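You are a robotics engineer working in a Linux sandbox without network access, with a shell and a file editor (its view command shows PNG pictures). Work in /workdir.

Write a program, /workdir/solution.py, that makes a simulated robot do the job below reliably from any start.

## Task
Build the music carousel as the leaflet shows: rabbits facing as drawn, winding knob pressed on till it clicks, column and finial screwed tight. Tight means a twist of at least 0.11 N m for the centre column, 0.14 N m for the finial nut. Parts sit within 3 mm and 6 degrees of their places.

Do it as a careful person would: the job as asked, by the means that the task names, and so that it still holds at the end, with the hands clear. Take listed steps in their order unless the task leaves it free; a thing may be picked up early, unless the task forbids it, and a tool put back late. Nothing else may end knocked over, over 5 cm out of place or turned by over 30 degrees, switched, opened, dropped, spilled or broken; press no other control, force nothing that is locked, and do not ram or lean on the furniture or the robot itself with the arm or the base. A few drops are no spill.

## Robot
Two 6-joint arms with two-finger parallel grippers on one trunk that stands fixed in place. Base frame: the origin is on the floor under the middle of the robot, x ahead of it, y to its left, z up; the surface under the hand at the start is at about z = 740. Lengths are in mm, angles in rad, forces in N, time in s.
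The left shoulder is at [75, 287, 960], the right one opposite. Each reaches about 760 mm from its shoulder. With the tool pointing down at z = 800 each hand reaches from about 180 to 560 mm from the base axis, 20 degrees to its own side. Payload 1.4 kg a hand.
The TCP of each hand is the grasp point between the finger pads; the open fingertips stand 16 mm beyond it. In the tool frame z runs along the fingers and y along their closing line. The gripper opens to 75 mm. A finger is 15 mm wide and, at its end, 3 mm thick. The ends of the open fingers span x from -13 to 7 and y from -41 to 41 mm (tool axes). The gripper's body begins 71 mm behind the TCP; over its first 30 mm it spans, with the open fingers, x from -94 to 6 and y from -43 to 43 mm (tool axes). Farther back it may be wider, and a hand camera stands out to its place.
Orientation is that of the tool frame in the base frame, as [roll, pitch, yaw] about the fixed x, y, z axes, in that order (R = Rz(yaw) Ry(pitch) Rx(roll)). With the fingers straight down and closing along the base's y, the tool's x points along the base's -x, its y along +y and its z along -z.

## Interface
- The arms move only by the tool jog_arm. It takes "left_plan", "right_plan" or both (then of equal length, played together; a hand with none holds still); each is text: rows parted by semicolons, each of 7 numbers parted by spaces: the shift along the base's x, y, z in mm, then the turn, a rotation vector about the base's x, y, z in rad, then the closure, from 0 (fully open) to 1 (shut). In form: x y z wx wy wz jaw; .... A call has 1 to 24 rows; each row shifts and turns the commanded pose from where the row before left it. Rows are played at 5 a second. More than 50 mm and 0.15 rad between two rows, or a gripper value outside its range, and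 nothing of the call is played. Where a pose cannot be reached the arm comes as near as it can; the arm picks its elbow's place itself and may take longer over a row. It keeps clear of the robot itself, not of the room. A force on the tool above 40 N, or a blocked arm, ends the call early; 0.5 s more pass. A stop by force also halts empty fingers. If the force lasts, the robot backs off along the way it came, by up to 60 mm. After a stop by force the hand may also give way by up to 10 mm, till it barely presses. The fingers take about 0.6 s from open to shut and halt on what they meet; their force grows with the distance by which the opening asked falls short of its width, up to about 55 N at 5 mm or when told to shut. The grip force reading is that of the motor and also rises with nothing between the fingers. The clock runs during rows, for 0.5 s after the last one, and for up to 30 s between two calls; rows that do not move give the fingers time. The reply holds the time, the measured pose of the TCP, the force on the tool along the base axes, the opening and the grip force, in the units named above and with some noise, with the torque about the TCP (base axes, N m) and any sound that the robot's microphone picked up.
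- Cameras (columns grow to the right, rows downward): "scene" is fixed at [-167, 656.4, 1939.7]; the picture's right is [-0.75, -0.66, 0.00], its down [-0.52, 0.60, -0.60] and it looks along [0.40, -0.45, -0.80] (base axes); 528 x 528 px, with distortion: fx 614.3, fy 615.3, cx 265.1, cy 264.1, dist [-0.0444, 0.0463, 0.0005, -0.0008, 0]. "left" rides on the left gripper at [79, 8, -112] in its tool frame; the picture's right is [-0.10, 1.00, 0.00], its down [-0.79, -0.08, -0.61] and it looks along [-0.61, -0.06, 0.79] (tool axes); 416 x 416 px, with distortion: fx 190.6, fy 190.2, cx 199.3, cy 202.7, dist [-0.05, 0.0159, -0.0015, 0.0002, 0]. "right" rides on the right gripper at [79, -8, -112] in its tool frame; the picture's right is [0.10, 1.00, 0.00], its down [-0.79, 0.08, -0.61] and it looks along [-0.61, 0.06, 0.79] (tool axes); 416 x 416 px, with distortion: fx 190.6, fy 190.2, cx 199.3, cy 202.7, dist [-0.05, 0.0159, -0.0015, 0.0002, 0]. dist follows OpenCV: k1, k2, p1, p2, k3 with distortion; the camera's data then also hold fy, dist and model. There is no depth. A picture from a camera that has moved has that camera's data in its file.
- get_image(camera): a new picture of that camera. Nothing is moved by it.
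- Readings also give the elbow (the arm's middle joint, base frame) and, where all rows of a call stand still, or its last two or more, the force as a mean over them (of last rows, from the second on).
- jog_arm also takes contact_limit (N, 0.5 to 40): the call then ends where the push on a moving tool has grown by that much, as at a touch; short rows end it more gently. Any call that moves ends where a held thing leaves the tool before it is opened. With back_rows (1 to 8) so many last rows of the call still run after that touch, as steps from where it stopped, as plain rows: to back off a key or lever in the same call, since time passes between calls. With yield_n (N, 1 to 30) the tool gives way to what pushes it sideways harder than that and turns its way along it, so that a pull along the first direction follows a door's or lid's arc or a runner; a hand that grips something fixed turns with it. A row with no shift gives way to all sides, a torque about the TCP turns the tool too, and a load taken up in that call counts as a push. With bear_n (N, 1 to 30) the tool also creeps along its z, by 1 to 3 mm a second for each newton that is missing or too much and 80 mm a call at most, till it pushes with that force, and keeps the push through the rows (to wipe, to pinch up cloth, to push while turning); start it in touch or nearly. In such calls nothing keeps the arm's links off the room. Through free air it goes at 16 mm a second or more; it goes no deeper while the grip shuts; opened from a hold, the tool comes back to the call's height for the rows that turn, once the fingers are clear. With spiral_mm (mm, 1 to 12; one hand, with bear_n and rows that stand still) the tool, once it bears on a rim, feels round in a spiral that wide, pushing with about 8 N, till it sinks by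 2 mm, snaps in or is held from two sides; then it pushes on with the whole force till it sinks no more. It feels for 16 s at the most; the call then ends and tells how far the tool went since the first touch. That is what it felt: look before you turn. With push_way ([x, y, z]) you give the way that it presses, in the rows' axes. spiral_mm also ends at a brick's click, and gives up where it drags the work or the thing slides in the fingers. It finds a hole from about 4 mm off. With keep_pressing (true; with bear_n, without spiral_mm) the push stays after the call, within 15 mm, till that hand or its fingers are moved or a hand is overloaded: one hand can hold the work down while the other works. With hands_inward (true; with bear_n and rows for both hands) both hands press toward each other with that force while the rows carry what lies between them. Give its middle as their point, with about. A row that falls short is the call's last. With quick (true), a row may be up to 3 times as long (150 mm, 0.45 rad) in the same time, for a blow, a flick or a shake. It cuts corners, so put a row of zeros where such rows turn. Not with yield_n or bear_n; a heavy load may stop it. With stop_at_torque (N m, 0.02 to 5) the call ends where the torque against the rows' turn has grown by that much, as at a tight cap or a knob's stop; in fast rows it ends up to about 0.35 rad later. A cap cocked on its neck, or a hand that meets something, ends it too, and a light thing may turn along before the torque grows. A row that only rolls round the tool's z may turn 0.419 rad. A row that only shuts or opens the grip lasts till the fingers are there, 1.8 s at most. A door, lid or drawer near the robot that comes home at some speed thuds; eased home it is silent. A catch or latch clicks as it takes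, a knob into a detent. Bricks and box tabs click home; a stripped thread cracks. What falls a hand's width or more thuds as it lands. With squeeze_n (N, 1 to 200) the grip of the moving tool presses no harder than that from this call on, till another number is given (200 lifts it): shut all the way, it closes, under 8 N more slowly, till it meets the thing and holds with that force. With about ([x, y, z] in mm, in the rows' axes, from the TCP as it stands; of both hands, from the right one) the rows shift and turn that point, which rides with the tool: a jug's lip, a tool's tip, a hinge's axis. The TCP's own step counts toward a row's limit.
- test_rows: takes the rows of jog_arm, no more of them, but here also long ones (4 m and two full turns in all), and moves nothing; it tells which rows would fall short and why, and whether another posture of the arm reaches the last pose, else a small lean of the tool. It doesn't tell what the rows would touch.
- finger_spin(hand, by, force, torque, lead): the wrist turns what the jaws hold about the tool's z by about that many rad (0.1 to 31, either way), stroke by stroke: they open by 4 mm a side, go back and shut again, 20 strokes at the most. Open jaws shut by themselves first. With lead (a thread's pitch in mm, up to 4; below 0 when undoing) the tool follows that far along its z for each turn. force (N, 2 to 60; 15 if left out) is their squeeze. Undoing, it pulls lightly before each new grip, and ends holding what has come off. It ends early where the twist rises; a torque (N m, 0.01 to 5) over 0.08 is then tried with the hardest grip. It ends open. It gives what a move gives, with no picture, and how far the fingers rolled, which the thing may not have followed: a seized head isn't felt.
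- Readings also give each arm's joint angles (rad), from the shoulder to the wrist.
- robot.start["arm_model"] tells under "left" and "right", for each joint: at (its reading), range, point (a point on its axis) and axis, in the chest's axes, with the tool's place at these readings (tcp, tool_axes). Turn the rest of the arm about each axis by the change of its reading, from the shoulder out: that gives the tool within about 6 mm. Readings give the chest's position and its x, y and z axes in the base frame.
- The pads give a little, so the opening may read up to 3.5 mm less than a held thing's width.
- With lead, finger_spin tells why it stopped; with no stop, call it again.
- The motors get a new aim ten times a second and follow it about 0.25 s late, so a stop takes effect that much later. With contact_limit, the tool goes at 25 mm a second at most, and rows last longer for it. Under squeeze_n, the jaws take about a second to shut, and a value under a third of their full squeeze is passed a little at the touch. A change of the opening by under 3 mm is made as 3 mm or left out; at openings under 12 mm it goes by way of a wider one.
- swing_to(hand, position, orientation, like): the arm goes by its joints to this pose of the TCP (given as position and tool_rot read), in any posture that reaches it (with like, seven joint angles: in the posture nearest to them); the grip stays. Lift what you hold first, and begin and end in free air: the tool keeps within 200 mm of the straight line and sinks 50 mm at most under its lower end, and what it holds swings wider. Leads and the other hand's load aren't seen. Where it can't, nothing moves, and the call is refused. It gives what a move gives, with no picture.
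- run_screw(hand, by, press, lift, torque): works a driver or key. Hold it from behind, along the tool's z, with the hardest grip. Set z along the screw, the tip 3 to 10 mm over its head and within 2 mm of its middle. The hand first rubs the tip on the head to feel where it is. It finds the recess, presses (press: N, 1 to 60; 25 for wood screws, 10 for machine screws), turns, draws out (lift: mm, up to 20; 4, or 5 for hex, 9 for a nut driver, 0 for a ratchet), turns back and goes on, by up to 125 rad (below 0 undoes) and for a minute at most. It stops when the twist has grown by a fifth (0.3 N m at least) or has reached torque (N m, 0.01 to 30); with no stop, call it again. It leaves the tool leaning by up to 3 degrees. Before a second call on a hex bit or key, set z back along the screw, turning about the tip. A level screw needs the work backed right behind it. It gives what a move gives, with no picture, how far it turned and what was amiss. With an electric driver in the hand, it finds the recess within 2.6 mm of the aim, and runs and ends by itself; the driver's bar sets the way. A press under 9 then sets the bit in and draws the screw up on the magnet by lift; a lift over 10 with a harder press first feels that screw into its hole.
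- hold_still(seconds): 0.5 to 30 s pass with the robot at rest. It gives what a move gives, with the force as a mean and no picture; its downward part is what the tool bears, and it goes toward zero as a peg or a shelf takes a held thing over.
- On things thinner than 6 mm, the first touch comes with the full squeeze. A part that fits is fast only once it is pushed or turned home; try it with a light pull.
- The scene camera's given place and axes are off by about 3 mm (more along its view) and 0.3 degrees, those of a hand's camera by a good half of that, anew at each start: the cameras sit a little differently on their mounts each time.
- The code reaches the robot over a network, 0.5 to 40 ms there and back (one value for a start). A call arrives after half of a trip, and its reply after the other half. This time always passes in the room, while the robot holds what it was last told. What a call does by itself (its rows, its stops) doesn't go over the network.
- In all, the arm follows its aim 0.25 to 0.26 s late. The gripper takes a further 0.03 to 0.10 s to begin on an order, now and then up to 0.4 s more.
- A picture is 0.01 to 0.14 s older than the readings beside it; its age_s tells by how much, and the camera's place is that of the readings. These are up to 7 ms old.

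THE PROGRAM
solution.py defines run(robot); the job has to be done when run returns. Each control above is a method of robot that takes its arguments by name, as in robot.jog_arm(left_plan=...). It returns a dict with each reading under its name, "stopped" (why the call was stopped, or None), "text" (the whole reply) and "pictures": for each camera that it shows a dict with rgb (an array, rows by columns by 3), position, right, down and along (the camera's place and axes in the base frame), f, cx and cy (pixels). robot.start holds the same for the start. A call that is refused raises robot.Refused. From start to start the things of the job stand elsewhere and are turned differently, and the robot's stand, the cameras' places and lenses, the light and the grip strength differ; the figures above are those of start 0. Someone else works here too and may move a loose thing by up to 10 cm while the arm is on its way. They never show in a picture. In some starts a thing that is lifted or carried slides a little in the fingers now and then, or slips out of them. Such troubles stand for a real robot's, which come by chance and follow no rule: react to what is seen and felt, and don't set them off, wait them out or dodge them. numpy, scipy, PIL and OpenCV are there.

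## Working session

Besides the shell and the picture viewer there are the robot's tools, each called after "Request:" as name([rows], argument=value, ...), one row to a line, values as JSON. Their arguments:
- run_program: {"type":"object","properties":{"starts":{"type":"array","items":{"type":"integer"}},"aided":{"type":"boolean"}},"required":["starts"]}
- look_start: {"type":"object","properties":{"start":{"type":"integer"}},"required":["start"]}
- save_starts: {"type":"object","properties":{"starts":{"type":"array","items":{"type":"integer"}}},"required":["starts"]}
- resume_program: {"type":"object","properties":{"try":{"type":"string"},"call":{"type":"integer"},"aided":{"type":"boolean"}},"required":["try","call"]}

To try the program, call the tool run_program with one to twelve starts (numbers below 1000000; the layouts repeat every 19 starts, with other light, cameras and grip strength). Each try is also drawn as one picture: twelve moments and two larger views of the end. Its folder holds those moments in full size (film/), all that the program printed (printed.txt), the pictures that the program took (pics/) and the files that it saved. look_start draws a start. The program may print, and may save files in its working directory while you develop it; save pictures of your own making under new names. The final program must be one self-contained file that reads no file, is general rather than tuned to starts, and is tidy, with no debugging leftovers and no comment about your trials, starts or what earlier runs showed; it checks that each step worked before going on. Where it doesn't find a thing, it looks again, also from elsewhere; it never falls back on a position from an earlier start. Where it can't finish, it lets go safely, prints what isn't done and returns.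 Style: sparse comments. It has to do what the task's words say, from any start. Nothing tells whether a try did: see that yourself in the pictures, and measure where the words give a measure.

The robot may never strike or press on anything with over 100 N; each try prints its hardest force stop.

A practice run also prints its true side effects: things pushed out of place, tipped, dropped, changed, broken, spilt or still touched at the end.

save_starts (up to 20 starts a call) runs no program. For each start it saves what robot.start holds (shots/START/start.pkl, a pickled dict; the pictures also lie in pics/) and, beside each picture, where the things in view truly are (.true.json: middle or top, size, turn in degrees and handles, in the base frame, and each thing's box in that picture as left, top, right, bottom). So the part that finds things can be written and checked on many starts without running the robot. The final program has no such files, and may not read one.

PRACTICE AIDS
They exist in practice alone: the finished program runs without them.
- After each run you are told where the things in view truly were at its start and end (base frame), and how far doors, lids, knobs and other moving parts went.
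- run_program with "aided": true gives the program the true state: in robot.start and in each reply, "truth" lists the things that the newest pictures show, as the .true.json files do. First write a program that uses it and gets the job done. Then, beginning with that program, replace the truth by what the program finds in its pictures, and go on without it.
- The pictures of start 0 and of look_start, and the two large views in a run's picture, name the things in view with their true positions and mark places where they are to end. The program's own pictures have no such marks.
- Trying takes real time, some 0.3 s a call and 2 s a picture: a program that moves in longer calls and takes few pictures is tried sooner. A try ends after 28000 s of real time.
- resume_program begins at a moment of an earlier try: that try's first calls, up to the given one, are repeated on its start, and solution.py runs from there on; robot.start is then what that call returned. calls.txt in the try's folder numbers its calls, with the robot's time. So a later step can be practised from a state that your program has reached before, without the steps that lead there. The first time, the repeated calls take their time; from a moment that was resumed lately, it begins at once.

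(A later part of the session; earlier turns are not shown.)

```bash
cd /workdir && cat dev/p3_view.py dev/p4_kin.py
```

```text
# ---------------------------------------------------------------- pictures

OPPONENT = np.array([[1 / 3, 1 / 3, 1 / 3], [1.5, -1.5, 0], [0.7, 0.7, -1.4]])
UNKNOWN = -2


def sample(image, uv):
    flat = np.asarray(uv, np.float32).reshape(-1, 2)
    padded = np.resize(flat, (len(flat) // 1024 + 1, 1024, 2))
    got = cv2.remap(image, padded, None, cv2.INTER_LINEAR, borderMode=cv2.BORDER_REPLICATE)
    return got.reshape(-1, 3)[:len(flat)].reshape(*np.shape(uv)[:-1], 3)


class View:
    """A picture with its lens and its colour gradients."""

    def __init__(self, picture, smooth=0.7):
        self.rgb = np.asarray(picture["rgb"], np.float32)
        self.size = np.array(self.rgb.shape[1::-1])
        self.f = np.array([picture["f"], picture.get("fy", picture["f"])])
        self.c = np.array([picture["cx"], picture["cy"]])
        self.dist = np.array(picture.get("dist", np.zeros(5)), float)
        u, _, vt = np.linalg.svd(np.array([picture[k] for k in ("right", "down", "along")], float).T)
        self.given = pose(u @ vt, picture["position"])
        self.mean = cv2.GaussianBlur(self.rgb, (0, 0), 2.5) + 14
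        self.fine, self.wide = self.gradients(smooth), self.gradients(1.6)

    def gradients(self, sigma):
        soft = cv2.GaussianBlur(self.rgb, (0, 0), sigma)
        return [cv2.Scharr(soft, cv2.CV_32F, dx, 1 - dx, scale=1 / 32) for dx in (1, 0)]

    def project(self, P):
        """Pixels of points in the camera's frame."""
        x, y = np.moveaxis(np.clip(P[..., :2] / np.maximum(P[..., 2:], 1e-3), -1.8, 1.8), -1, 0)
        k1, k2, p1, p2, k3 = self.dist
        r2 = x * x + y * y
        s = 1 + r2 * (k1 + r2 * (k2 + r2 * k3))
        return self.c + self.f * np.stack([x * s + 2 * p1 * x * y + p2 * (r2 + 2 * x * x),
                                           y * s + 2 * p2 * x * y + p1 * (r2 + 2 * y * y)], -1)

    def rays(self, uv):
        P = np.c_[(uv - self.c) / self.f, np.ones(len(uv))]
        for _ in range(6):
            P[:, :2] += (uv - self.project(P)) / self.f
        return unit(P)

    def inside(self, uv, margin=4):
        return np.all((uv > margin) & (uv < self.size - 1 - margin), -1)

    def across(self, gradients, uv, e):
        """How well the colour step at uv, across each edge of e, agrees with the expected one."""
        g = sample(gradients[0], uv) * e.normal[:, :1] + sample(gradients[1], uv) * e.normal[:, 1:]
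        return (g / sample(self.mean, e.uv if gradients is self.fine else uv)) @ OPPONENT.T


def trace(items, camera, D):
    """Distance, shaded colour and item index for rays D (camera's frame); items are (shape, pose) pairs."""
    eye, D = camera[:3, 3], D @ camera[:3, :3].T
    far = np.where(D[:, 2] < -0.02, (TABLE - eye[2]) / np.minimum(D[:, 2], -0.02), 1e5)
    colour, up = np.tile(np.array(PINE, float), (len(D), 1)), np.ones(len(D))
    who = np.full(len(D), -1)
    for k, (shape, T) in enumerate(items):
        middle, radius = shape.ball
        o = apply(T, middle) - eye
        i = np.nonzero(o @ o - np.maximum(D @ o, 0) ** 2 < radius ** 2)[0]
        if len(i):
            t, N, C = shape.cast(apply(inv(T), eye), D[i] @ T[:3, :3])
            near = t < far[i] + 0.01
            i = i[near]
            far[i], colour[i], up[i], who[i] = t[near], C[near], N[near] @ T[2, :3], k
    return far, colour * (0.66 + 0.34 * up[:, None]), who


class Edges:
    """The edge points of the wanted items that a camera should see, with the colour step across each."""

    def __init__(self, view, camera, items, wanted, spacing=2.5):
        parts = []
        for k in wanted:
            shape, T = items[k]
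            eye = apply(inv(T), camera[:3, 3])
            step = spacing * max(norm(eye - shape.ball[0]), 100) / view.f[0]
            P, tangent = shape.edges(eye, step)
            C = inv(camera) @ T
            parts.append(np.c_[np.full(len(P), k), np.arange(len(P)), np.full(len(P), step), P, apply(C, P),
                               apply(C, P + 0.1 * tangent)])
        A = np.vstack(parts)
        A = A[(A[:, 8] > 20) & view.inside(view.project(A[:, 6:9]))]
        uv = view.project(A[:, 6:9])
        along = view.project(A[:, 9:12]) - uv
        distance = np.linalg.norm(A[:, 6:9], axis=1)
        normal = unit(along)[:, ::-1] * [1, -1]
        offsets = np.array([0.25, 1.0, -1.0, 3.0, -3.0, -0.25])[:, None, None]
        far, colour, who = trace(items, camera, view.rays((uv + offsets * normal).reshape(-1, 2)))
        far, colour, who = far.reshape(6, -1), colour.reshape(6, -1, 3), who.reshape(6, -1)
        step = (colour[1] - colour[2]) / ((colour[1] + colour[2]) / 2 + 14) @ OPPONENT.T
        size = np.linalg.norm(step, axis=1)
        own = who == A[:, 0]
        covered = ((far < distance - 4) & ~own & (who >= 0)).any(0)
        keep = (np.maximum(far[0], far[5]) > distance - 1) & ~covered & (size > 0.15) & (own[1] | own[2])
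        keep &= np.linalg.norm(along, axis=1) > 0.03 * view.f[0] / distance
        rival = sum(np.linalg.norm((colour[a] - colour[b]) / (colour[a] + 14) @ OPPONENT.T, axis=1)
                    for a, b in ((1, 3), (2, 4)))
        self.item, self.index, self.step = A[keep, 0].astype(int), A[keep, 1].astype(int), A[keep, 2]
        self.point, self.uv, self.normal = A[keep, 3:6], uv[keep], normal[keep]
        self.way, self.size = unit(step[keep]), size[keep]
        self.trust = (np.minimum(size / 0.6, 1) / (1 + 1.5 * rival / np.maximum(size, 0.1)))[keep]

    def subset(self, chosen):
        few = copy(self)
        few.__dict__ = {name: value[chosen] for name, value in vars(self).items()}
        return few

    def agreement(self, g):
        along = (g * self.way).sum(-1)
        return along - 0.4 * np.sqrt(np.maximum((g * g).sum(-1) - along ** 2, 0))

    def score(self, view, uv):
        """From 0 to 1 for each point: whether its edge shows at uv."""
        s = self.agreement(view.across(view.wide, uv, self))
        return np.clip(s / (0.03 + 0.09 * self.size), -0.3, 1) * view.inside(uv, 1)

    def match(self, view, uv, reach):
        """The offset along each normal from uv to the edge in the picture, and its weight."""
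        d = np.arange(-reach - 0.5, reach + 0.6, 0.5)
        g = view.across(view.fine, uv + d[:, None, None] * self.normal, self)
        s, a = self.agreement(g), (g * self.way).sum(-1)
        peak = (a[1:-1] >= a[:-2]) & (a[1:-1] > a[2:])
        merit = peak * np.maximum(s[1:-1], 0) * np.exp(-0.7 * (d[1:-1, None] / reach) ** 2)
        k, i = merit.argmax(0) + 1, np.arange(len(uv))
        curve = np.minimum(a[k - 1, i] - 2 * a[k, i] + a[k + 1, i], -1e-9)
        offset = d[k] + np.clip(0.25 * (a[k - 1, i] - a[k + 1, i]) / curve, -0.3, 0.3)
        strength = np.clip((s[k, i] - 0.012) / (0.02 + 0.08 * self.size), 0, 1)
        return offset, self.trust * strength * (merit[k - 1, i] > 0)


# ---------------------------------------------------------------- arm geometry

SIDE = {"left": -1, "right": 1}
FOREARM = np.hypot(245, 60)
LOW = np.array([-2.58, -1.53, 0.25, -1.53, -1.53, -2.06])
HIGH = np.array([2.58, 2.05, 3.05, 1.53, 1.53, 2.06])
STIFFNESS = np.array([80.0, 80, 80, 10, 10, 10]) * 1000
MASSES = (0.0, 1.47, 0.98, 0.47, 0.40, 0.75)


def tool_axes(yaw, tilt):
    """Fingers down, leaning forward by tilt, the camera behind them."""
    return rot([0, 0, yaw]) @ rot([0, np.pi - tilt, 0])


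def chain(hand, q):
    """The tool's pose, and the joints' points and axes."""
    p, R = np.array([60, -300 * SIDE[hand], 960.0]), np.eye(3)
    points, axes = [], []
    for angle, k, link in zip(q, (2, 1, 1, 1, 0, 2),
                              ([20, 0, 0], [0, 0, 264], [-60, 0, 245], [0, 0, 74], [0, 0, 0], [44, 0, 166.3])):
        points.append(p)
        axes.append(R[:, k])
        R = R @ rot(np.eye(3)[k] * angle)
        p = p + R @ link
    return pose(R, p), np.array(points), np.array(axes)


def forward(hand, q):
    return chain(hand, q)[0]


def jacobian(hand, q, point=None):
    T, points, axes = chain(hand, q)
    return np.vstack([np.cross(axes, (T[:3, 3] if point is None else point) - points).T, axes.T])


def joints(hand, T):
    """Joint angles for a tool pose; the arm is stretched toward a pose that it can't reach."""
    c = apply(T, [-44, 0, -166.3]) - [60, -300 * SIDE[hand], 960]
    heading = np.arctan2(c[1], c[0])
    M = rot([0, 0, -heading]) @ T[:3, :3]
    pitch = np.arctan2(M[0, 2], M[2, 2]) % (2 * np.pi)
    r, h = np.hypot(c[0], c[1]) - 20 - 74 * np.sin(pitch), c[2] - 74 * np.cos(pitch)
    bend = np.arccos(np.clip((r * r + h * h - 264 ** 2 - FOREARM ** 2) / (2 * 264 * FOREARM), -1, 1))
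    shoulder = np.arctan2(r, h) - np.arctan2(FOREARM * np.sin(bend), 264 + FOREARM * np.cos(bend))
    elbow = bend + np.arctan2(60, 245)
    M = rot([0, -pitch, 0]) @ M
    sway = np.arctan2(-M[1, 2], M[2, 2])
    M = rot([-sway, 0, 0]) @ M
    return np.array([heading, shoulder, elbow, pitch - shoulder - elbow, sway, np.arctan2(M[1, 0], M[0, 0])])


def slack(hand, T):
    """How far the nearest joint is from its end."""
    q = joints(hand, T)
    return min((q - LOW).min(), (HIGH - q).min())


def weight_torques(hand, q):
    T, points, axes = chain(hand, q)
    ends = np.vstack([points, apply(T, [-44, 0, -20])])
    middles = (ends[:-1] + ends[1:]) / 2
    return np.array([sum(axes[j] @ np.cross(middles[k] - points[j], [0, 0, -0.00981 * MASSES[k]])
                         for k in range(j, 6)) for j in range(6)])
```

```bash
cd /workdir && cat dev/p5_world.py dev/p6_find.py
```

```text
# ---------------------------------------------------------------- where things are

def spread(xy, z=0.03, tilt=0.02, yaw=0.0):
    """Standard deviations of a pose, from millimetres and degrees."""
    return np.array([xy, xy, z, tilt * DEG, tilt * DEG, yaw * DEG])


class Thing:
    """A part or a camera. Its pose is held in the frame of what carries it."""

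    def __init__(self, kind, parent, local, shape=None):
        self.kind, self.parent, self.local, self.shape = kind, parent, local, shape or SHAPES.get(kind)
        self.index = np.arange(0)
        self.shown, self.seen = 0.0, 0.0

    def pose(self):
        return self.local if self.parent is None else self.parent.pose() @ self.local

    def shift(self, d):
        self.local = nudged(self.local, d)

    def twists(self, size):
        """The motion about the base's origin for a unit change of each estimated number."""
        M = np.zeros((6, size)) if self.parent is None else self.parent.twists(size)
        if len(self.index):
            R = np.eye(3) if self.parent is None else self.parent.pose()[:3, :3]
            M[:, self.index] = np.block([[R, np.cross(self.pose()[:3, 3], R.T).T], [np.zeros((3, 3)), R]])
        return M


class World:
    """One Kalman filter over the things, the cameras and the arms' errors, fed with edges."""

    def __init__(self):
        self.nodes, self.things, self.cov = [], [], np.zeros((0, 0))
        self.random = np.random.default_rng(0)

    def enrol(self, node, sigma):
        node.index = len(self.cov) + np.arange(len(sigma))
        self.cov = block_diag(self.cov, np.diag(np.square(sigma)))
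        self.nodes.append(node)
        if getattr(node, "shape", None):
            self.things.append(node)
        return node

    def loosen(self, thing, sigma, pivot=None):
        """Allows for a shift, and for a turn about a pivot given in the carrier's frame."""
        A = np.diag(sigma)
        if pivot is not None:
            A[:3, 3:] = np.cross(A[3:, 3:], thing.local[:3, 3] - pivot).T
        self.cov[np.ix_(thing.index, thing.index)] += A @ A.T

    def put(self, thing, parent, local, sigma, pivot=None):
        thing.parent, thing.local = parent, local
        self.cov[thing.index] = self.cov[:, thing.index] = 0
        self.loosen(thing, sigma, pivot)

    def evolve(self, node, keep, sigma):
        """Lets a node's numbers fade to a share of themselves and take on new noise."""
        self.cov[node.index] *= keep[:, None]
        self.cov[:, node.index] *= keep
        self.cov[node.index, node.index] += np.square(sigma)

    def shift(self, d):
        for node in self.nodes:
            if d[node.index].any():
                node.shift(d[node.index])

    def linearise(self, view, camera, things, wanted):
        """The edges to expect, and how their pixels move with the estimated numbers."""
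        eye, items = camera.pose(), [(t.shape, t.pose()) for t in things]
        e = Edges(view, eye, items, [things.index(t) for t in wanted])
        size = len(self.cov)
        J, own = np.zeros((len(e.uv), 2, size)), camera.twists(size)
        for k in np.unique(e.item):
            m = e.item == k
            P = apply(items[k][1], e.point[m])
            g = np.stack([view.project(apply(inv(eye), P + 0.01 * d)) - e.uv[m] for d in np.eye(3)], -1) / 0.01
            J[m] = np.concatenate([g, np.cross(P[:, None], g)], -1) @ (things[k].twists(size) - own)
        return e, J

    def search(self, view, e, J):
        """The likeliest change of the estimate, where it's too unsure for the edges to be matched at once."""
        values, vectors = np.linalg.eigh(self.cov)
        root = vectors * np.sqrt(np.maximum(values, 0))
        share = e.trust / np.sqrt(20 + np.bincount(e.item, e.trust)[e.item])
        chosen = self.random.choice(len(share), min(260, len(share)), False, share / share.sum())
        few, A = e.subset(chosen), (J[chosen] @ root).reshape(-1, len(root))
        _, sizes, ways = np.linalg.svd(A / np.sqrt(len(chosen)), full_matrices=False)
        count = min(8, (sizes > 0.8).sum())
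        if count == 0 or sizes[0] < 1.5:
            return np.zeros(len(root))
        sizes, ways = sizes[:count], ways[:count]
        A = A @ ways.T
        Z = self.random.normal(size=(int(min(6000, 100 * np.prod(1 + sizes[:3] / 2))), count)) * 1.3
        Z[0] = 0
        for pixels in (3.0, 2.0, 1.3, 0.8, 0.5, 0):
            merit = np.concatenate([few.score(view, few.uv + (z @ A.T).reshape(len(z), -1, 2)).sum(1)
                                    for z in np.array_split(Z, len(Z) // 300 + 1)]) - 0.5 * (Z ** 2).sum(1)
            best = Z[np.argsort(-merit)[:16]]
            Z = np.vstack([best, np.repeat(best, 25, 0)
                           + self.random.normal(size=(25 * len(best), count)) * np.minimum(pixels / sizes, 0.7)])
        return root @ ways.T @ best[0]

    def observe(self, view, camera, wanted, screens=()):
        """Fits the estimate to a picture, and notes for each thing how much of it showed and matched."""
        things = self.things + list(screens)
        for thing in things:
            thing.shown = thing.seen = 0.0
        e, J = self.linearise(view, camera, things, wanted)
        if e.trust.sum() < 5:
            return
        moved = self.search(view, e, J)
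        self.shift(moved)
        belief = np.ones(len(things))
        for reach in (4.0, 3.0, 2.0):
            e, J = self.linearise(view, camera, things, wanted)
            offset, weight = e.match(view, e.uv, reach)
            J = np.einsum("ni,nik->nk", e.normal, J)
            active = np.nonzero(np.abs(J).sum(0) > 1e-6)[0]
            J, P = J[:, active], self.cov[:, active]
            counted = weight * belief[e.item] / (1 + np.bincount(e.item, weight)[e.item] / 60) / 0.5 ** 2
            miss = offset
            for _ in range(5):
                w = counted / (1 + (miss / (0.3 * reach)) ** 2)
                H = J.T @ (J * w[:, None])
                gain = P @ np.linalg.inv(np.eye(len(active)) + H @ P[active])
                total = gain @ (J.T @ (w * (offset + J @ moved[active])))
                miss = offset - J @ (total - moved)[active]
            self.shift(total - moved)
            moved = total
            shown = np.bincount(e.item, e.trust, len(things))
            seen = np.bincount(e.item, weight * (np.abs(miss) < 1.1), len(things)) / (shown + 1e-6)
            belief = np.clip((seen - 0.12) / 0.2, 0, 1)
        self.cov = self.cov - gain @ H @ P.T
        self.cov = (self.cov + self.cov.T) / 2
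        for thing, a, b in zip(things, shown, seen):
            thing.shown, thing.seen = a, b

    def clearance(self, P, skip=()):
        """How near the points come to the table or to a thing."""
        least = P[:, 2].min() - TABLE
        for thing in self.things:
            if thing not in skip:
                Q = apply(inv(thing.pose()), P)
                middle, radius = thing.shape.ball
                Q = Q[np.linalg.norm(Q - middle, axis=1) < radius + min(least, 40)]
                if len(Q):
                    least = min(least, thing.shape.distance(Q).min())
        return least


# ---------------------------------------------------------------- finding things

CELL = 4.0
GRID = np.stack(np.meshgrid(np.arange(100, 860, CELL), np.arange(-1050, 1050, CELL), indexing="ij"), -1)


def tints(rgb):
    """Log red and log blue against green, and log brightness."""
    c = np.log(np.asarray(rgb, np.float32) + 6)
    return np.stack([c[..., 0] - c[..., 1], c[..., 2] - c[..., 1], c.mean(-1)], -1)


def materials(t):
    """How much each pixel looks like the table, a tray, the deck and the case."""
    kinds = ((PINE, (0.07, 0.1, 0.5)), (BLUE, (0.1, 0.13, 0.7)), (GREEN, (0.15, 0.2, 0.6)),
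             (np.multiply(WALNUT, 0.8), (0.13, 0.2, 0.5)))
    return [np.exp(-0.5 * (((t - tints(c)) / width) ** 2).sum(-1) ** 2 / 4).astype(np.float32) for c, width in kinds]


def table_map(view, camera, height):
    """The materials that a picture shows over the grid, at a height above the table."""
    P = apply(inv(camera), np.dstack([GRID, np.full(GRID.shape[:2], TABLE + height)]))
    uv = view.project(P)
    shown = view.inside(uv, 1) & (P[..., 2] > 0.6 * np.hypot(P[..., 0], P[..., 1]))
    t = tints(sample(view.rgb, uv))
    wood = shown & (GRID[..., 0] > 210) & (t[..., 0] - t[..., 1] > 0.33) & (t[..., 2] > np.median(t[shown, 2]) - 0.3)
    if wood.sum() < 200:
        return np.zeros((4, *shown.shape), np.float32)
    return np.array(materials(t - np.median(t[wood], 0) + tints(PINE))) * shown


def locate(name, cameras):
    """The pose at which the case or a laid-out tray best fits the pictures, and the share of it that fits."""
    items = [(SHAPES[name], at(z=TABLE))] + [(SHAPES[k], at(x, y, TABLE + 5)) for k, x, y in LAYOUT.get(name, ())]
    height, half = (20, 34) if name == "case" else (8, 60)
    maps = np.mean([table_map(view, camera, height) for view, camera in cameras], 0)
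    u = np.arange(-half, half + 1) * CELL
    X, Y = np.meshgrid(u, u, indexing="ij")
    rays = unit(np.c_[X.ravel(), Y.ravel(), np.full(X.size, -5000.0)])
    _, colour, who = trace(items, at(z=TABLE + 5000), rays)
    body = (who >= 0).reshape(X.shape).astype(np.uint8)
    near = cv2.dilate(body, np.ones((9, 9))) > 0
    drawn = np.array(materials(tints(colour).reshape(*X.shape, 3))) * near
    stencils = (2 * drawn - drawn.sum(0)).astype(np.float32)
    best = (-np.inf, None)
    for yaw in np.arange(-140, -39, 3.0):
        turn = cv2.getRotationMatrix2D((half, half), yaw, 1)
        fit = sum(cv2.matchTemplate(m, cv2.warpAffine(s, turn, X.shape), cv2.TM_CCORR) for m, s in zip(maps, stencils))
        i, j = np.unravel_index(fit.argmax(), fit.shape)
        if fit[i, j] > best[0]:
            best = fit[i, j], at(*GRID[i + half, j + half], TABLE, yaw * DEG)
    return best[1], best[0] / drawn.sum()
```

```bash
cd /workdir && cat dev/p7_arm.py; cat dev/build.py dev/devhook.py
```

```text
# ---------------------------------------------------------------- arms

FRICTION = np.array([1.5, 5, 3.5, 2, 2.3, 2]) / 1000
# The true joint angles differ from the readings by a fixed part, a wandering part, flex under weight and backlash.
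FIXED, WANDER = np.array([20, 20, 20, 35, 35, 35]) / 1000, np.array([2, 2, 2, 4, 4, 4]) / 1000
FLEX, BACKLASH = np.array([0, 1, 1, 4, 4, 0]) / 1000, np.array([1.5, 0.3, 0.3, 1, 1.5, 1.5]) / 1000
PLAY = 0.0025


class Arm:
    """An arm with its camera. Poses are true ones: the readings, corrected by what the pictures have shown."""

    def __init__(self, robot, world, hand):
        self.robot, self.world, self.hand, side = robot, world, hand, SIDE[hand]
        self.errors = np.r_[np.zeros(18), PLAY, np.zeros(5)]
        world.enrol(self, np.r_[FIXED, WANDER, FLEX, BACKLASH])
        self.play, self.lead, self.travelled = np.zeros((3, 6))
        self.q, self.jaw, self.held, self.touching = None, 0.0, None, False
        self.fingers = [Thing("finger", self, at(), finger_shape(s, s != side)) for s in (-1, 1)]
        self.gripper = self.fingers + [Thing("palm", self, at(), palm_shape(side))]
        self.read(robot.start)
        self.command = forward(hand, self.q)
        self.mount = inv(self.command) @ View(robot.start["pictures"][hand]).given
        self.camera = world.enrol(Thing("camera", self, self.mount), spread(1.4, 1.4, 0.2, 0.2))

    def terms(self, q, play):
        return np.hstack([np.eye(6), np.eye(6), np.diag(weight_torques(self.hand, q)), -np.diag(play)])

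    def angles(self):
        return self.q + self.basis @ self.errors

    def pose(self):
        return forward(self.hand, self.angles())

    def shift(self, d):
        self.errors = self.errors + d

    def twists(self, size):
        M = np.zeros((6, size))
        M[:, self.index] = jacobian(self.hand, self.angles(), np.zeros(3)) @ self.basis
        return M

    def played(self, play, step):
        return np.clip(play + step / PLAY, -1, 1)

    def note(self, q):
        if self.q is not None:
            self.play = self.played(self.play, q - self.q)
            self.travelled = self.travelled + np.abs(q - self.q)
        self.q, self.basis = q, self.terms(q, self.play)

    def read(self, reply):
        self.reply, self.opening = reply, reply[self.hand + "_opening"]
        R = Rotation.from_euler("xyz", reply[self.hand + "_tool_rot"]).as_matrix()
        self.note(joints(self.hand, pose(R, reply[self.hand + "_position"])))
        for finger, side in zip(self.fingers, (-1, 1)):
            finger.local = at(0, side * self.opening / 2)
        if "commanded pose is now the measured" in (reply.get("stopped") or ""):
            self.command, self.lead = forward(self.hand, self.q), np.zeros(6)

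    def look(self, calibrate=False):
        view = View(self.robot.get_image(camera=self.hand)["pictures"][self.hand])
        self.note(joints(self.hand, view.given @ inv(self.mount)))
        keep = np.ones(24)
        keep[6:12] = np.exp(-norm(self.travelled) / 1.5 - 0.004)
        self.world.evolve(self, keep, np.r_[np.zeros(6), WANDER, np.zeros(12)] * np.sqrt(1 - keep ** 2))
        self.errors, self.travelled = self.errors * keep, np.zeros(6)
        if calibrate:
            self.world.observe(view, self.camera, self.gripper, self.gripper)
        self.world.observe(view, self.camera, self.world.things, self.gripper)
        return view

    def follow(self, path, rest=1, **options):
        """Plays a row for each set of true joint angles, leading each joint by its friction and by the load."""
        rows, before, play = [], self.q, self.play
        lag = joints(self.hand, self.command) - self.lead - before
        excess = lag - np.clip(lag, -FRICTION, FRICTION)
        if path and not self.touching:
            share = 1 if norm(jacobian(self.hand, before)[:3] @ excess) > 2 else 0.6
            self.command = forward(self.hand, joints(self.hand, self.command) - share * excess)
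        lag -= excess
        for goal, load in path:
            moving = goal - before - self.terms(goal, play) @ self.errors
            play = self.played(play, moving * (1 + 3 * (np.abs(moving) > 0.001)))
            q = goal - self.terms(goal, play) @ self.errors
            lag, before = np.clip(lag + 2 * (q - before), -FRICTION, FRICTION), q
            self.lead = jacobian(self.hand, q).T @ load / STIFFNESS
            d = gap(forward(self.hand, q + lag + self.lead), self.command)
            pieces = int(max(norm(d[:3]) / 49, norm(d[3:]) / 0.147)) + 1
            for _ in range(pieces):
                rows.append(np.r_[np.round(d[:3] / pieces, 1), np.round(d[3:] / pieces, 3)])
                self.command = nudged(self.command, rows[-1])
        return self.play_rows(rows + [np.zeros(6)] * rest, **options)

    def play_rows(self, rows, **options):
        for i in range(0, len(rows), 24):
            plan = ";".join(" ".join(f"{v:.3f}" for v in (*row, self.jaw)) for row in rows[i:i + 24])
            self.read(self.robot.jog_arm(**{self.hand + "_plan": plan}, **options))
            if self.reply["stopped"]:
                return False
        return True

    def solve(self, T, point):
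        """Joint angles for T. A small step sideways is left to the wrist, as the first joint has backlash."""
        q, first = joints(self.hand, T), self.angles()[0]
        if abs(q[0] - first) < 0.004:
            J = jacobian(self.hand, q, apply(T, point)) * np.array([1, 1, 1, 8, 8, 8])[:, None]
            q += np.r_[1, -np.linalg.lstsq(J[:, 1:], J[:, 0], rcond=None)[0]] * (first - q[0])
        return np.clip(q, LOW, HIGH)

    def line(self, T, pace=12.0, point=(0, 0, 10), push=0.0, rest=1):
        """Goes straight to T, at about pace mm a row, and pushes down there with a force."""
        start = self.pose()
        d = gap(T, start)
        count = int(max(norm(d[:3]), norm(d[3:]) * 250) / pace) + 1
        load = np.r_[0, 0, -push, np.cross(T[:3, :3] @ point, [0, 0, -push])]
        return self.follow([(self.solve(nudged(start, d * u), point), load * u)
                            for u in np.arange(1, count + 1) / count], rest)

    def swing(self, q):
        """Goes to true joint angles, starting and ending gently."""
        start = self.angles()
        d = gap(forward(self.hand, q), self.pose())
        count = int(max(norm(d[:3]) / 28, np.abs(q - start).max() / 0.085, norm(d[3:]) / 0.085)) + 2
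        share = (1 - np.cos(np.pi * np.arange(1, count + 1) / count)) / 2
        return self.follow([(start + (q - start) * u, np.zeros(6)) for u in share])

    def grip(self, opening, squeeze=25):
        self.jaw = float(np.clip(1 - opening / 75, 0, 1))
        return self.follow([], 2, squeeze_n=squeeze)
# build.py [last=K] [from=RUN:STEP] [extra=file] | final
import sys,glob,re
a=dict(x.split('=',1) if '=' in x else (x,1) for x in sys.argv[1:]); cfg={}
src=''.join(open(f).read() for f in sorted(glob.glob('/workdir/dev/p[0-9]_*.py')))
if 'last' in a: cfg['last']=int(a['last'])
if 'extra' in a: cfg['extra']=open(a['extra']).read()
if 'pre' in a: cfg['pre']=open(a['pre']).read()
if 'from' in a:
    r,k=a['from'].split(':'); f=glob.glob('/workdir/runs/%s*/ck%02d_*.pkl'%(r,int(k)))[0]
    cfg.update(ck=f,first=int(k),call=int(f[:-4].split('_')[-1])); print('resume',f.split('/')[-2],'call',cfg['call'])
if 'call' in a: cfg['call']=int(a['call'])
if 'first' in a: cfg['first']=int(a['first'])
if 'final' in a:
    import ast
    drop=set()
    for n in ast.walk(ast.parse(src)):
        if isinstance(n,ast.Expr) and isinstance(n.value,ast.Call) and getattr(n.value.func,'id','')=='log': drop|=set(range(n.lineno,n.end_lineno+1))
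    src=''.join(l for i,l in enumerate(src.splitlines(True),1) if i not in drop)
else: src+=open('/workdir/dev/devhook.py').read().replace('@CFG@',repr(cfg))
compile(src,'s','exec'); open('/workdir/solution.py','w').write(src)


# ================= dev only
import pickle, time, sys, os, traceback
np.set_printoptions(precision=2, suppress=True, linewidth=220)
CFG = @CFG@
class Rec:
    def __init__(s, r):
        s.r, s.start, s.n, s.f, s.t0, s.t = r, r.start, CFG.get('call', 0), open('calls.pkl', 'wb'), time.time(), 0
        s.Refused = r.Refused
        pickle.dump((0, 'start', {}, r.start, None), s.f)
    def __getattr__(s, name):
        if name.startswith('__'): raise AttributeError(name)
        def call(**kw):
            s.n += 1
            rep = getattr(s.r, name)(**kw)
            s.t = rep.get('time_s', s.t)
            slim = dict(rep)
            if slim.get('pictures'):
                slim['pictures'] = {k: dict(p, rgb=cv2.imencode('.png', np.asarray(p['rgb'], np.uint8))[1]) for k, p in rep['pictures'].items()}
            cmd = {a.hand: (a.command, a.lead) for a in JOB[0].arms} if JOB else None
            pickle.dump((s.n, name, kw, slim, cmd), s.f); s.f.flush()
            odd = [l for l in rep['text'].split('\n') if l and not l.startswith(('left_', 'right_', 'chest', 'time_s')) and 'joints allow' not in l]
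            if name != 'get_image' and (rep.get('stopped') or odd): log('>>', name, rep.get('stopped'), odd)
            return rep
        return call
JOB, REC, LOGF = [], [], open('log.txt', 'w')
def log(*a):
    print('[%d %.0fs]' % (REC[0].n, REC[0].t), *[round(float(x), 2) if isinstance(x, (float, np.floating)) else x for x in a], flush=True, file=LOGF)
def state():
    j = JOB[0]
    return dict(things=[(t.kind, t.pose(), t.seen, t.shown) for t in j.world.things],
                arms={a.hand: dict(q=a.q, errors=a.errors, play=a.play, cam=a.camera.pose(), tool=a.pose(), mount=a.camera.local, opening=a.opening) for a in j.arms})
_observe = World.observe
OBS = []
def _obs(self, view, camera, wanted, screens=()):
    before = camera.pose(); t0 = time.time()
    r = _observe(self, view, camera, wanted, screens)
    if JOB:
        if not OBS: OBS.append(open('obs.pkl', 'wb'))
        pickle.dump((REC[0].n, getattr(camera.parent, 'hand', 'scene'), before, camera.pose(), state(), time.time() - t0), OBS[0]); OBS[0].flush()
    return r
World.observe = _obs
class Pk(pickle.Pickler):
    def persistent_id(s, o):
        if isinstance(o, Rec): return 'rec'
        if isinstance(o, type) and o.__name__ in ('Job', 'Arm', 'World', 'Thing', 'Shape', 'View'): return o.__name__
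        for k, v in SHAPES.items():
            if o is v: return 'shape:' + k
class Un(pickle.Unpickler):
    def persistent_load(s, p): return REC[0] if p == 'rec' else SHAPES[p[6:]] if p.startswith('shape:') else globals()[p]
def checkpoint(k):
    with open('ck%02d_%d.pkl' % (k, REC[0].n), 'wb') as f: Pk(f).dump(JOB[0])
def run(robot):
    REC.append(Rec(robot))
    try:
        if 'ck' in CFG:
            job = Un(open(CFG['ck'], 'rb')).load(); JOB.append(job)
        else:
            job = Job(REC[0]); JOB.append(job); job.survey()
        if CFG.get('pre'): exec(CFG['pre'], dict(globals(), job=job))
        for k, (step, args) in enumerate(job.steps()):
            if k < CFG.get('first', 0): continue
            if k > CFG.get('last', 99): break
            checkpoint(k); log('==== step', k, step.__name__, getattr(args[0], 'kind', '') if args else '', 'real %.0f' % (time.time() - REC[0].t0))
            step(*args)
        checkpoint(k + (k <= CFG.get('last', 99)))
        if CFG.get('extra'): exec(CFG['extra'], dict(globals(), job=job)); checkpoint(99)
    except Exception:
        traceback.print_exc(file=sys.stdout)
    log('end real %.0f' % (time.time() - REC[0].t0))
```

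```bash
cd /workdir && cat dev/p8_job.py
```

```text
# ---------------------------------------------------------------- the job

class Trouble(Exception):
    pass


# How a part is held: its width there, where the fingers close, how low their tips go, and the part's top.
HOLDS = {
    "movement": (6, (0, 0), 34, 57), "large gear": (18.4, (0, 0), 5.5, 15), "small gear": (15.8, (0, 0), 5.5, 15),
    "deck": (25.7, SPINDLE, 12.3, 22), "tree": (22.6, (0, 0), 17, 49), "knob": (22.2, (0, 0), 4, 17),
    "turntable": (22, (0, 0), 8, 18), "column": (21.8, (0, 0), 50, 96), "rabbit": (10, (0, 0), 23, 46),
    "pole": (8, (0, 0), 50, 68), "canopy": (22.8, (0, 0), 25.5, 35), "finial": (21.2, (0, 0), 3, 26),
}


def hold_pose(x, y, floor, yaw, tilt):
    """The tool's pose in a part's frame, with the pads' ends on the line x, y and their lowest corner at floor."""
    R = tool_axes(yaw, tilt)
    low = (np.array([(FRONT, 0, 14), (2, 0, TIP), (-4, 0, TIP), (-19, 0, 0)]) @ R.T)[:, 2].min()
    return pose(R, [*((x, y) - (R @ [-1.5, 0, 10])[:2]), floor - low])


def above(T, height):
    return at(z=height) @ T


def upright(T):
    return at(*T[:3, 3], yaw_of(T))


class Job:
    def __init__(self, robot):
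        self.robot, self.world = robot, World()
        self.arms = [Arm(robot, self.world, hand) for hand in SIDE]
        self.scene = self.world.enrol(Thing("camera", None, View(robot.start["pictures"]["scene"]).given),
                                      spread(3.5, 4, 0.3, 0.3))
        self.parts = {}

    # -------- moving about

    def body(self, arm, opening):
        """Points of the gripper and of what it holds, in the tool frame."""
        P = gripper_points(opening)
        if arm.held:
            P = np.vstack([P, apply(arm.held.local, arm.held.shape.edges(np.array([0, 0, 500.0]), 6)[0])])
        return P

    def travel(self, arm, T, margin=18):
        """Goes to T over whatever stands between."""
        P, start = self.body(arm, arm.opening), arm.pose()
        for height in np.arange(min(start[2, 3], T[2, 3]), 1060, 12):
            a, b = (joints(arm.hand, above(end, max(height - end[2, 3], 0))) for end in (start, T))
            count = int(norm(start[:3, 3] - T[:3, 3]) / 20 + np.abs(a - b).max() / 0.3) + 2
            if all(self.world.clearance(apply(forward(arm.hand, a + (b - a) * u), P), [arm.held]) > margin
                   for u in np.linspace(0, 1, count)):
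                break
        if height > start[2, 3] + 1:
            arm.line(above(start, height - start[2, 3]), 25, rest=0)
        arm.swing(np.clip(b, LOW, HIGH))
        if height > T[2, 3] + 1:
            arm.line(T, 20)

    def park(self, arm):
        T = pose(tool_axes(-1.45 * SIDE[arm.hand], 0), [80, -475 * SIDE[arm.hand], 985])
        if norm(gap(T, arm.pose())[:3]) > 25:
            self.travel(arm, T)

    def settle(self, arm, goal, point, within, tries=4, pace=6.0):
        """Moves till a point of the tool lies where goal() wants it, going by the readings."""
        for _ in range(tries):
            arm.line(goal(), pace, point)
            miss = apply(goal(), point) - apply(arm.pose(), point)
            log("  settle", miss)
            if norm(miss * [1, 1, 0.4]) < within:
                break

    def align(self, arm, goal, point, within, tries=4):
        """The same, going by pictures."""
        for _ in range(tries):
            self.settle(arm, goal, point, 0.7 * within)
            arm.look()
            miss = apply(goal(), point) - apply(arm.pose(), point)
            log("align", miss)
            if norm(miss * [1, 1, 0.4]) < within:
                return True
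        return False

    # -------- finding the kit

    def survey(self):
        for arm in self.arms:
            self.park(arm)
        view = View(self.robot.get_image(camera="scene")["pictures"]["scene"])
        for name in ("case", *LAYOUT):
            T, fit = locate(name, [(view, self.scene.pose())])
            log("located", name, T[:2, 3], yaw_of(T) / DEG, fit)
            body = self.world.enrol(Thing(name, None, T), spread(10, yaw=3))
            self.parts[name] = [body]
            for kind, x, y in LAYOUT.get(name, ()):
                part = self.world.enrol(Thing(kind, body, at(x, y, 5)), spread(0.4, yaw=0.5))
                self.parts.setdefault(kind, []).append(part)
        self.case = self.parts["case"][0]
        for name in ("case", *LAYOUT):
            body = self.parts[name][0]
            self.world.observe(view, self.scene, [t for t in self.world.things if body in (t, t.parent)])
        self.known = []

    def introduce(self, arm, spot):
        """Lets an arm's camera see the kit from two sides, which shows the arm's errors."""
        base = np.array([60, -300 * SIDE[arm.hand], 0])
        heading = np.arctan2(*(spot - base)[1::-1])
        reach = min(norm((spot - base)[:2]) - 60, 400)
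        for turn, tilt, z in ((0, 0, 950), (0.5, 0.25, 930), (-0.5, 0.1, 910)):
            self.travel(arm, pose(tool_axes(heading + turn, tilt), base + [reach * np.cos(heading), reach * np.sin(heading), z]))
            arm.look(calibrate=True)
        self.known.append(arm)

    # -------- choosing a hold

    def choose(self, part, seats, holds, opening, rise):
        """The arm, hold and seat that are easiest to reach at both ends and leave the gripper clear."""
        options, start = [], upright(part.pose())
        for arm in self.arms:
            for hold, cost in holds:
                def strain(T, lift):
                    q = np.array([joints(arm.hand, above(T @ hold, h)) for h in (0, lift)])
                    room = np.minimum(q - LOW, HIGH - q).min(0)
                    return np.inf if room.min() < 0.06 else (
                        (np.maximum(0.45 - room, 0) ** 2).sum() * 12 + 0.35 * q[0, 5] ** 2 + q[0, 4] ** 2)
                first = cost + strain(start, 60)
                if first < np.inf:
                    options += [(first + 1.5 * strain(seat.pose(), rise), arm, hold, seat) for seat in seats]
        options.sort(key=lambda o: o[0])
        P, best = gripper_points(opening), (np.inf,)
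        for cost, arm, hold, seat in options:
            if cost >= best[0]:
                break
            room = min(self.world.clearance(apply(above(T @ hold, h), P), [part])
                       for T in (start, seat.pose()) for h in (0, 15))
            cost += 3 * max(4 - room, 0) + 0.05 * max(12 - room, 0) * (room > 6)
            if cost < best[0] and room > 0.5:
                best = (cost, arm, hold, seat, room)
        if len(best) == 1:
            raise Trouble(f"no way to carry the {part.kind}")
        log("choose", part.kind, best[0], best[1].hand, "tilt", np.arcsin(best[2][2, 0]) / -DEG, "room", best[4],
            [joints(best[1].hand, T @ best[2]) for T in (start, best[3].pose())])
        return best[1:4]

    def ready(self, arm, spot):
        for other in self.arms:
            if other is not arm:
                self.park(other)
        if arm not in self.known:
            self.introduce(arm, spot)

    def take(self, arm, part, hold, width, top):
        def goal(height=0.0):
            return above(upright(part.pose()) @ hold, height)
        clear = top - hold[2, 3] + TIP
        self.ready(arm, part.pose()[:3, 3])
        arm.jaw = 1 - (width + 16) / 75
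        self.travel(arm, goal(clear + 45))
        self.world.loosen(part, spread(1, yaw=1))
        arm.look()
        log("seen", part.kind, part.seen, part.shown)
        self.align(arm, lambda: goal(clear + 5), (0, 0, 10), 3, 2)
        self.align(arm, goal, (0, 0, 10), 1.2, 2)
        local = inv(arm.pose()) @ part.pose()
        arm.grip(0)
        log("grip", arm.opening, width, gap(local, inv(hold)))
        if abs(arm.opening - width + 1) > 3:
            raise Trouble(f"the {part.kind} isn't between the fingers")
        local = pose(rot(gap(local, inv(hold))[3:] * [0, 1, 0]) @ inv(hold)[:3, :3], local[:3, 3])
        local[1, 3] = inv(hold)[1, 3]
        self.world.put(part, arm, local, np.array([0.3, 0.2, 0.3, 0.5 * DEG, 0.8 * DEG, 1.0 * DEG]), (0, 0, 10))
        arm.held = part

    def release(self, arm, parent, local, sigma):
        part, arm.held = arm.held, None
        arm.grip(arm.opening + 7)
        self.world.put(part, parent, local, sigma)

    def draw_case(self):
        """Slides the case, by a wall, to where both hands can stand upright over it."""
        T = self.case.pose()
        middle = np.mean([self.parts[name][0].pose()[1, 3] for name in LAYOUT])
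        goal = Thing("seat", None, at(350, middle, TABLE, yaw_of(T)))
        holds = [(hold_pose(side * 91, y, 22, yaw, tilt * DEG), (tilt / 15) ** 2 + (y / 50) ** 2)
                 for side in (-1, 1) for y in (-40, -20, 0) for yaw in (np.pi / 2,) for tilt in (0, 10, 20, 30)]
        arm, hold, _ = self.choose(self.case, [goal], holds, 24, 60)
        self.take(arm, self.case, hold, 8, 44)
        arm.line(goal.pose() @ hold, 12)
        arm.line(goal.pose() @ hold, 12)
        T = upright(self.case.pose())
        T[2, 3] = TABLE
        self.release(arm, None, T, spread(4, yaw=3))
        arm.line(above(arm.pose(), 70), 20)
        arm.look()
        log("case", self.case.pose()[:3, 3], yaw_of(self.case.pose()) / DEG, self.case.seen)

    def fetch(self, part, parent, local, entry, turns):
        """Brings a part to hover over its seat."""
        width, (x, y), floor, top = HOLDS[part.kind]
        yaws, shifts = ((0, 180), (0, -5, 5)) if part.kind == "rabbit" else (range(0, 360, 15), (0,))
        holds = [(hold_pose(x + shift, y, floor, yaw * DEG, tilt * DEG), (tilt / 14) ** 2 + (shift / 8) ** 2)
                 for yaw in yaws for shift in shifts for tilt in (-28, -21, -14, -7, 0, 7, 14, 21, 28, 35)]
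        seats = [Thing("seat", parent, local @ at(yaw=2 * np.pi * k / turns)) for k in range(turns)]
        arm, hold, seat = self.choose(part, seats, holds, width + 6, entry + 25)
        self.take(arm, part, hold, width, top)
        arm.line(above(arm.pose(), 25), 6)
        arm.look()
        log("held", part.seen, part.shown, gap(part.local, inv(hold)) * [1, 1, 1, 57, 57, 57])
        self.world.loosen(part, np.array([0.1, 0.05, 0.1, 0.1 * DEG, 0.3 * DEG, 0.3 * DEG]), (0, 0, 10))
        self.world.loosen(self.case, spread(0.5, yaw=0.3))
        self.travel(arm, above(seat.pose() @ inv(part.local), entry + 25))
        arm.look()
        log("held", part.seen, part.shown, gap(part.local, inv(hold)) * [1, 1, 1, 57, 57, 57])
        return arm, seat

    def insert(self, arm, seat, entry, nose=(0, 0, 0)):
        part = arm.held

        def goal(height):
            return above(seat.pose() @ inv(part.local), height)

        def miss():
            return apply(part.pose(), nose) - apply(seat.pose(), nose)
        point = apply(part.local, nose)
        self.align(arm, lambda: goal(entry + 9), point, 2, 2)
        self.align(arm, lambda: goal(entry + 3), point, 0.8, 3)
        arm.line(goal(max(entry - 7, -1)), 1.5, point)
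        log("entered", miss(), "entry", entry)
        if miss()[2] > entry - 2.5:
            arm.look()
            log("blocked", miss())
        if entry > 8:
            arm.line(goal(0), 4, point)
        arm.line(goal(-1), 2, point, push=3)
        log("down", miss())
        arm.look()
        log("seen down", miss(), part.seen)

    def fit(self, part, parent, local, entry, turns=1):
        arm, seat = self.fetch(part, parent, local, entry, turns)
        self.insert(arm, seat, entry, (*HOLDS[part.kind][1], 0))
        arm.line(arm.pose())
        self.release(arm, parent, seat.local, spread(0.5, 2, 1, 2))
        arm.line(above(arm.pose(), 45), 10)
        arm.look()
        log("placed", part.kind, gap(part.local, seat.local) * [1, 1, 1, 57, 57, 57], part.seen)

    def press_on(self, part, parent, local, entry, turns):
        arm, seat = self.fetch(part, parent, local, entry, turns)
        self.insert(arm, seat, entry)
        T = arm.pose()
        arm.grip(0, 60)
        arm.touching = True
        for force in (8, 14, 20, 26, 32):
            arm.line(T, 2, apply(part.local, (0, 0, 0)), push=force, rest=2)
            arm.look()
            log("press", force, gap(arm.pose(), T), gap(part.pose(), seat.pose())[:3], arm.reply[arm.hand + "_contact_force"])
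        arm.line(arm.pose())
        arm.line(arm.pose())
        arm.touching = False
        self.release(arm, parent, seat.local, spread(0.5, 3, 1, 2))
        arm.line(above(arm.pose(), 45), 10)
        arm.look()
        log("placed", part.kind, gap(part.local, seat.local) * [1, 1, 1, 57, 57, 57], part.seen)

    def screw_on(self, part, parent, local, entry, turns):
        arm, seat = self.fetch(part, parent, local, entry, turns)
        self.insert(arm, seat, entry)

    def steps(self):
        P = self.parts
        case, deck, table = self.case, P["deck"][0], P["turntable"][0]
        if case.pose()[0, 3] > 480:
            yield self.draw_case, ()
        else:
            yield print, ()
        yield self.fit, (P["movement"][0], case, at(*SHAFT, 8), 4.6)
        yield self.fit, (P["large gear"][0], case, at(*SPINDLE, 26), 64)
        yield self.fit, (P["small gear"][0], case, at(*PIN, 26), 14)
        yield self.fit, (deck, case, at(0, 0, 38), 50)
        for tree, place in zip(P["tree"], TREES):
            yield self.fit, (tree, deck, at(*place, 11), 8, 12)
        yield self.press_on, (P["knob"][0], deck, at(*SHAFT, 14), 12.5, 12)
        yield self.fit, (table, deck, at(*SPINDLE, 22), 30)
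        yield self.screw_on, (P["column"][0], table, at(z=18), 12, 12)
        for rabbit, saddle in zip(P["rabbit"], SADDLES):
            yield self.fit, (rabbit, table, saddle @ pose(rot([4 * DEG, 0, 0]), [0, 0, 6]), 7)
        for pole, socket in zip(P["pole"], SOCKETS):
            yield self.fit, (pole, table, socket @ at(z=6), 10.4, 12)
        yield self.fit, (P["canopy"][0], table, at(z=70), 43)
```

```bash
cd /workdir && ls runs && cat dev/L && dev/L 020 | cut -c1-200 | head -150; ls runs/020*/ ; ls v sv | head -80
```

```text
002_start3
003_start3
004_start8
005_start8
006_start8
008_start0
009_start0
010_start0
011_start0
012_start0
013_start0
014_start0
015_start0
016_start0
017_start0
018_start0
019_start0
020_start0
#!/bin/bash
# L RUN [grep args]: log without settle lines
d=$(ls -d /workdir/runs/$1* | head -1); shift
grep -v settle $d/log.txt | grep "${@:-.}" | cut -c1-200
[717 0s] ==== step 13 fit rabbit real 0
[717 0s] choose rabbit 5.09 right tilt 21.0 room 3.9 [array([-0.26,  0.82,  1.45,  0.97, -0.35, -1.84]), array([0.9 , 0.62, 1.55, 0.65, 0.2 , 0.36])]
[722 990s] seen rabbit 0.74 93.82
[724 994s] align [ 2.4  -0.47  0.52]
[726 997s] align [ 0.34 -0.54  1.69]
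[727 1001s] grip 9.4 10 [-0.05 -0.25 -1.78 -0.    0.   -0.01]
[729 1002s] held 0.58 79.86 [-0.02 -0.12 -1.7   0.23 -0.    0.01]
[734 1016s] held 0.46 75.48 [-0.37 -0.11 -1.67  0.25 -0.55 -0.1 ]
[738 1020s] align [-1.49  1.14  2.5 ]
[740 1022s] align [-0.69  0.75  1.38]
[744 1026s] align [-0.48 -0.08  0.46]
[745 1030s] entered [-0.47 -1.13 -1.18] entry 7
[746 1031s] down [-1.9  -1.8  -3.54]
[747 1031s] seen down [-1.79 -1.63 -3.85] 0.41
[751 1036s] placed rabbit [ 1.56 -0.29 -1.    0.18  2.96 -0.82] 0.47
[751 1036s] ==== step 14 fit pole real 71
[751 1036s] choose pole 1.07 right tilt 14.0 room 13.45 [array([0.31, 0.48, 1.92, 0.5 , 0.01, 0.05]), array([ 0.68,  0.75,  1.21,  0.95, -0.08, -0.33])]
[755 1043s] seen pole 0.99 44.88
[757 1046s] align [0.59 0.17 3.34]
[761 1050s] align [-0.1   0.08  0.98]
[762 1053s] grip 7.0 8 [-0.12  0.26 -0.98 -0.    0.   -0.  ]
[764 1055s] held 0.81 54.04 [-0.8   0.34 -0.8  -0.27 -0.59  0.25]
[768 1061s] held 0.83 53.29 [-1.52  0.46 -0.43 -0.35 -1.46  0.36]
[771 1064s] align [ 0.29 -0.3   2.65]
[776 1069s] align [0.11 0.01 1.04]
[777 1072s] entered [ 0.15 -0.02  5.82] entry 10.4
[779 1074s] down [-0.63 -1.13 -1.56]
[780 1074s] seen down [-0.06 -0.58 -1.6 ] 0.41
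[784 1080s] placed pole [ 0.09  0.06 -2.66  0.27  0.06  0.  ] 0.65
[784 1080s] ==== step 15 fit pole real 131
[784 1080s] choose pole 1.06 right tilt 14.0 room 14.16 [array([0.16, 0.44, 1.98, 0.48, 0.04, 0.16]), array([0.82, 0.83, 1.07, 0.99, 0.02, 0.06])]
[786 1084s] seen pole 0.96 44.73
[789 1088s] align [-0.18  0.9  -0.55]
[794 1093s] align [ 0.01 -0.53  0.39]
[795 1096s] grip 6.9 8 [-0.01 -0.38 -0.4  -0.    0.    0.  ]
[797 1097s] held 0.89 53.1 [-2.13 -0.07 -0.29  0.04 -1.52 -0.04]
[801 1105s] held 0.85 52.45 [-2.83  0.01 -0.26  0.01 -2.03  0.01]
[805 1109s] align [-0.26 -0.41 -0.35]
[810 1114s] align [-0.73  0.35  1.36]
[815 1119s] align [-1.06 -0.61 -0.87]
[820 1124s] align [ 0.58 -0.68  0.5 ]
[821 1127s] entered [0.54 2.13 8.86] entry 10.4
[822 1127s] blocked [0.69 2.01 8.61]
[824 1131s] down [0.96 1.18 7.08]
[825 1131s] seen down [1.27 1.91 8.2 ] 0.77
[829 1136s] placed pole [ 0.12  0.21 -0.96 -0.73  0.96 -0.02] 0.74
[829 1136s] ==== step 16 fit pole real 212
[829 1136s] choose pole 0.31 right tilt 7.0 room 12.79 [array([0.01, 0.52, 1.85, 0.65, 0.  , 0.01]), array([0.87, 0.67, 1.34, 1.  , 0.01, 0.11])]
[833 1143s] seen pole 0.99 44.99
[835 1146s] align [ 1.88  0.12 -0.36]
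[840 1151s] align [-0.97 -2.17 -1.69]
[845 1155s] align [ 1.41 -0.37  0.47]
[846 1157s] grip 6.8 8 [-1.53 -0.92 -0.3   0.01 -0.   -0.  ]
[848 1159s] held 0.88 46.79 [-1.9  -0.08 -0.25  0.07 -0.38 -0.02]
[852 1166s] held 0.07 43.58 [-1.89 -0.08 -0.25  0.07 -0.37 -0.02]
[854 1169s] align [1.08 0.34 1.21]
[859 1174s] align [-0.92 -0.73  0.59]
[861 1176s] align [-0.31  0.06  0.56]
[862 1179s] entered [0.19 0.02 5.43] entry 10.4
[864 1181s] down [ 0.22 -0.1  -1.03]
[865 1181s] seen down [ 0.23  0.55 -0.57] 0.02
[869 1186s] placed pole [ 0.27  0.18 -0.49 -0.19  0.13 -0.  ] 0.35
[869 1186s] ==== step 17 fit pole real 281
[869 1186s] choose pole 0.37 right tilt 7.0 room 12.74 [array([-0.14,  0.53,  1.83,  0.66, -0.02, -0.14]), array([0.69, 0.59, 1.48, 0.96, 0.05, 0.45])]
[873 1194s] seen pole 0.99 44.99
[875 1197s] align [ 2.   -0.3   1.74]
[880 1202s] align [ 0.89  0.14 -0.31]
[881 1204s] grip 7.0 8 [-0.75  0.59  0.4  -0.01  0.    0.  ]
[883 1206s] held 0.89 49.86 [-1.02  0.14  0.44 -0.12 -0.1   0.04]
[887 1212s] held 0.3 43.05 [-1.42  0.19  0.52 -0.17 -0.49  0.06]
[890 1216s] align [-0.84  0.18  1.86]
[895 1221s] align [-1.78 -1.48 -2.23]
[900 1226s] align [0.08 1.35 1.38]
[905 1230s] align [-0.11  0.87  0.81]
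[906 1234s] entered [0.76 0.03 4.85] entry 10.4
[908 1236s] down [ 0.34  0.06 -0.64]
[909 1236s] seen down [ 0.23  0.7  -0.7 ] 0.03
[913 1241s] placed pole [ 0.73 -0.24 -0.12  0.45  0.13  0.01] 0.57
[913 1241s] ==== step 18 fit canopy real 359
[913 1241s] choose canopy 2.31 right tilt 21.0 room 5.11 [array([-0.12,  1.05,  1.02,  0.71, -0.04, -0.11]), array([0.79, 0.49, 1.48, 0.81, 0.11, 0.28])]
[915 1246s] seen canopy 0.89 249.28
[918 1250s] align [ 0.49 -0.12  1.8 ]
[922 1253s] align [ 0.11 -0.04 -0.28]
[923 1256s] grip 20.5 22.8 [-0.09 -0.28  0.33  0.01 -0.   -0.  ]
[925 1258s] held 0.66 265.03 [ 0.76 -0.03  0.58  0.12  0.23 -0.27]
[928 1264s] held 0.6 254.07 [ 0.86  0.    0.62  0.09  0.35 -0.2 ]
[931 1267s] align [ 0.82 -0.1   0.7 ]
[935 1271s] align [-0.39  0.35  0.15]
[936 1274s] entered [-0.71 -1.25 34.68] entry 43
[938 1278s] down [-1.32 -0.7   0.99]
[939 1278s] seen down [-0.86 -0.4   0.95] 0.63
[943 1283s] placed canopy [-0.14 -0.62  0.74  0.08  0.06  0.  ] 0.56
[943 1283s] end real 418
calls.pkl
calls.txt
ck13_717.pkl
ck14_751.pkl
ck15_784.pkl
ck16_829.pkl
ck17_869.pkl
ck18_913.pkl
ck19_943.pkl
film
film.png
log.txt
obs.pkl
pics
printed.txt
solution.py
sv:
00_scene.png
01_right.png
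02_right.png
03_right.png
04_right.png
05_right.png
06_right.png
07_right.png
08_right.png
09_right.png
10_right.png
11_right.png
12_right.png
13_right.png
14_right.png
15_right.png
16_right.png
17_right.png
18_right.png
19_right.png
20_right.png
21_right.png
22_right.png
23_right.png
24_right.png
25_right.png
26_right.png
27_right.png
28_right.png
29_right.png
30_right.png
31_right.png
32_right.png
33_right.png
34_right.png
35_right.png
36_right.png
37_right.png
38_right.png
39_right.png
40_right.png
41_right.png
42_right.png
g00.png
g01.png
g02.png
g03.png
g04.png
g05.png
g06.png
g07.png
g08.png
g09.png
g10.png
g11.png
g12.png
g13.png

v:
a.png
b.png
m1.png
m2.png
s0.png
```

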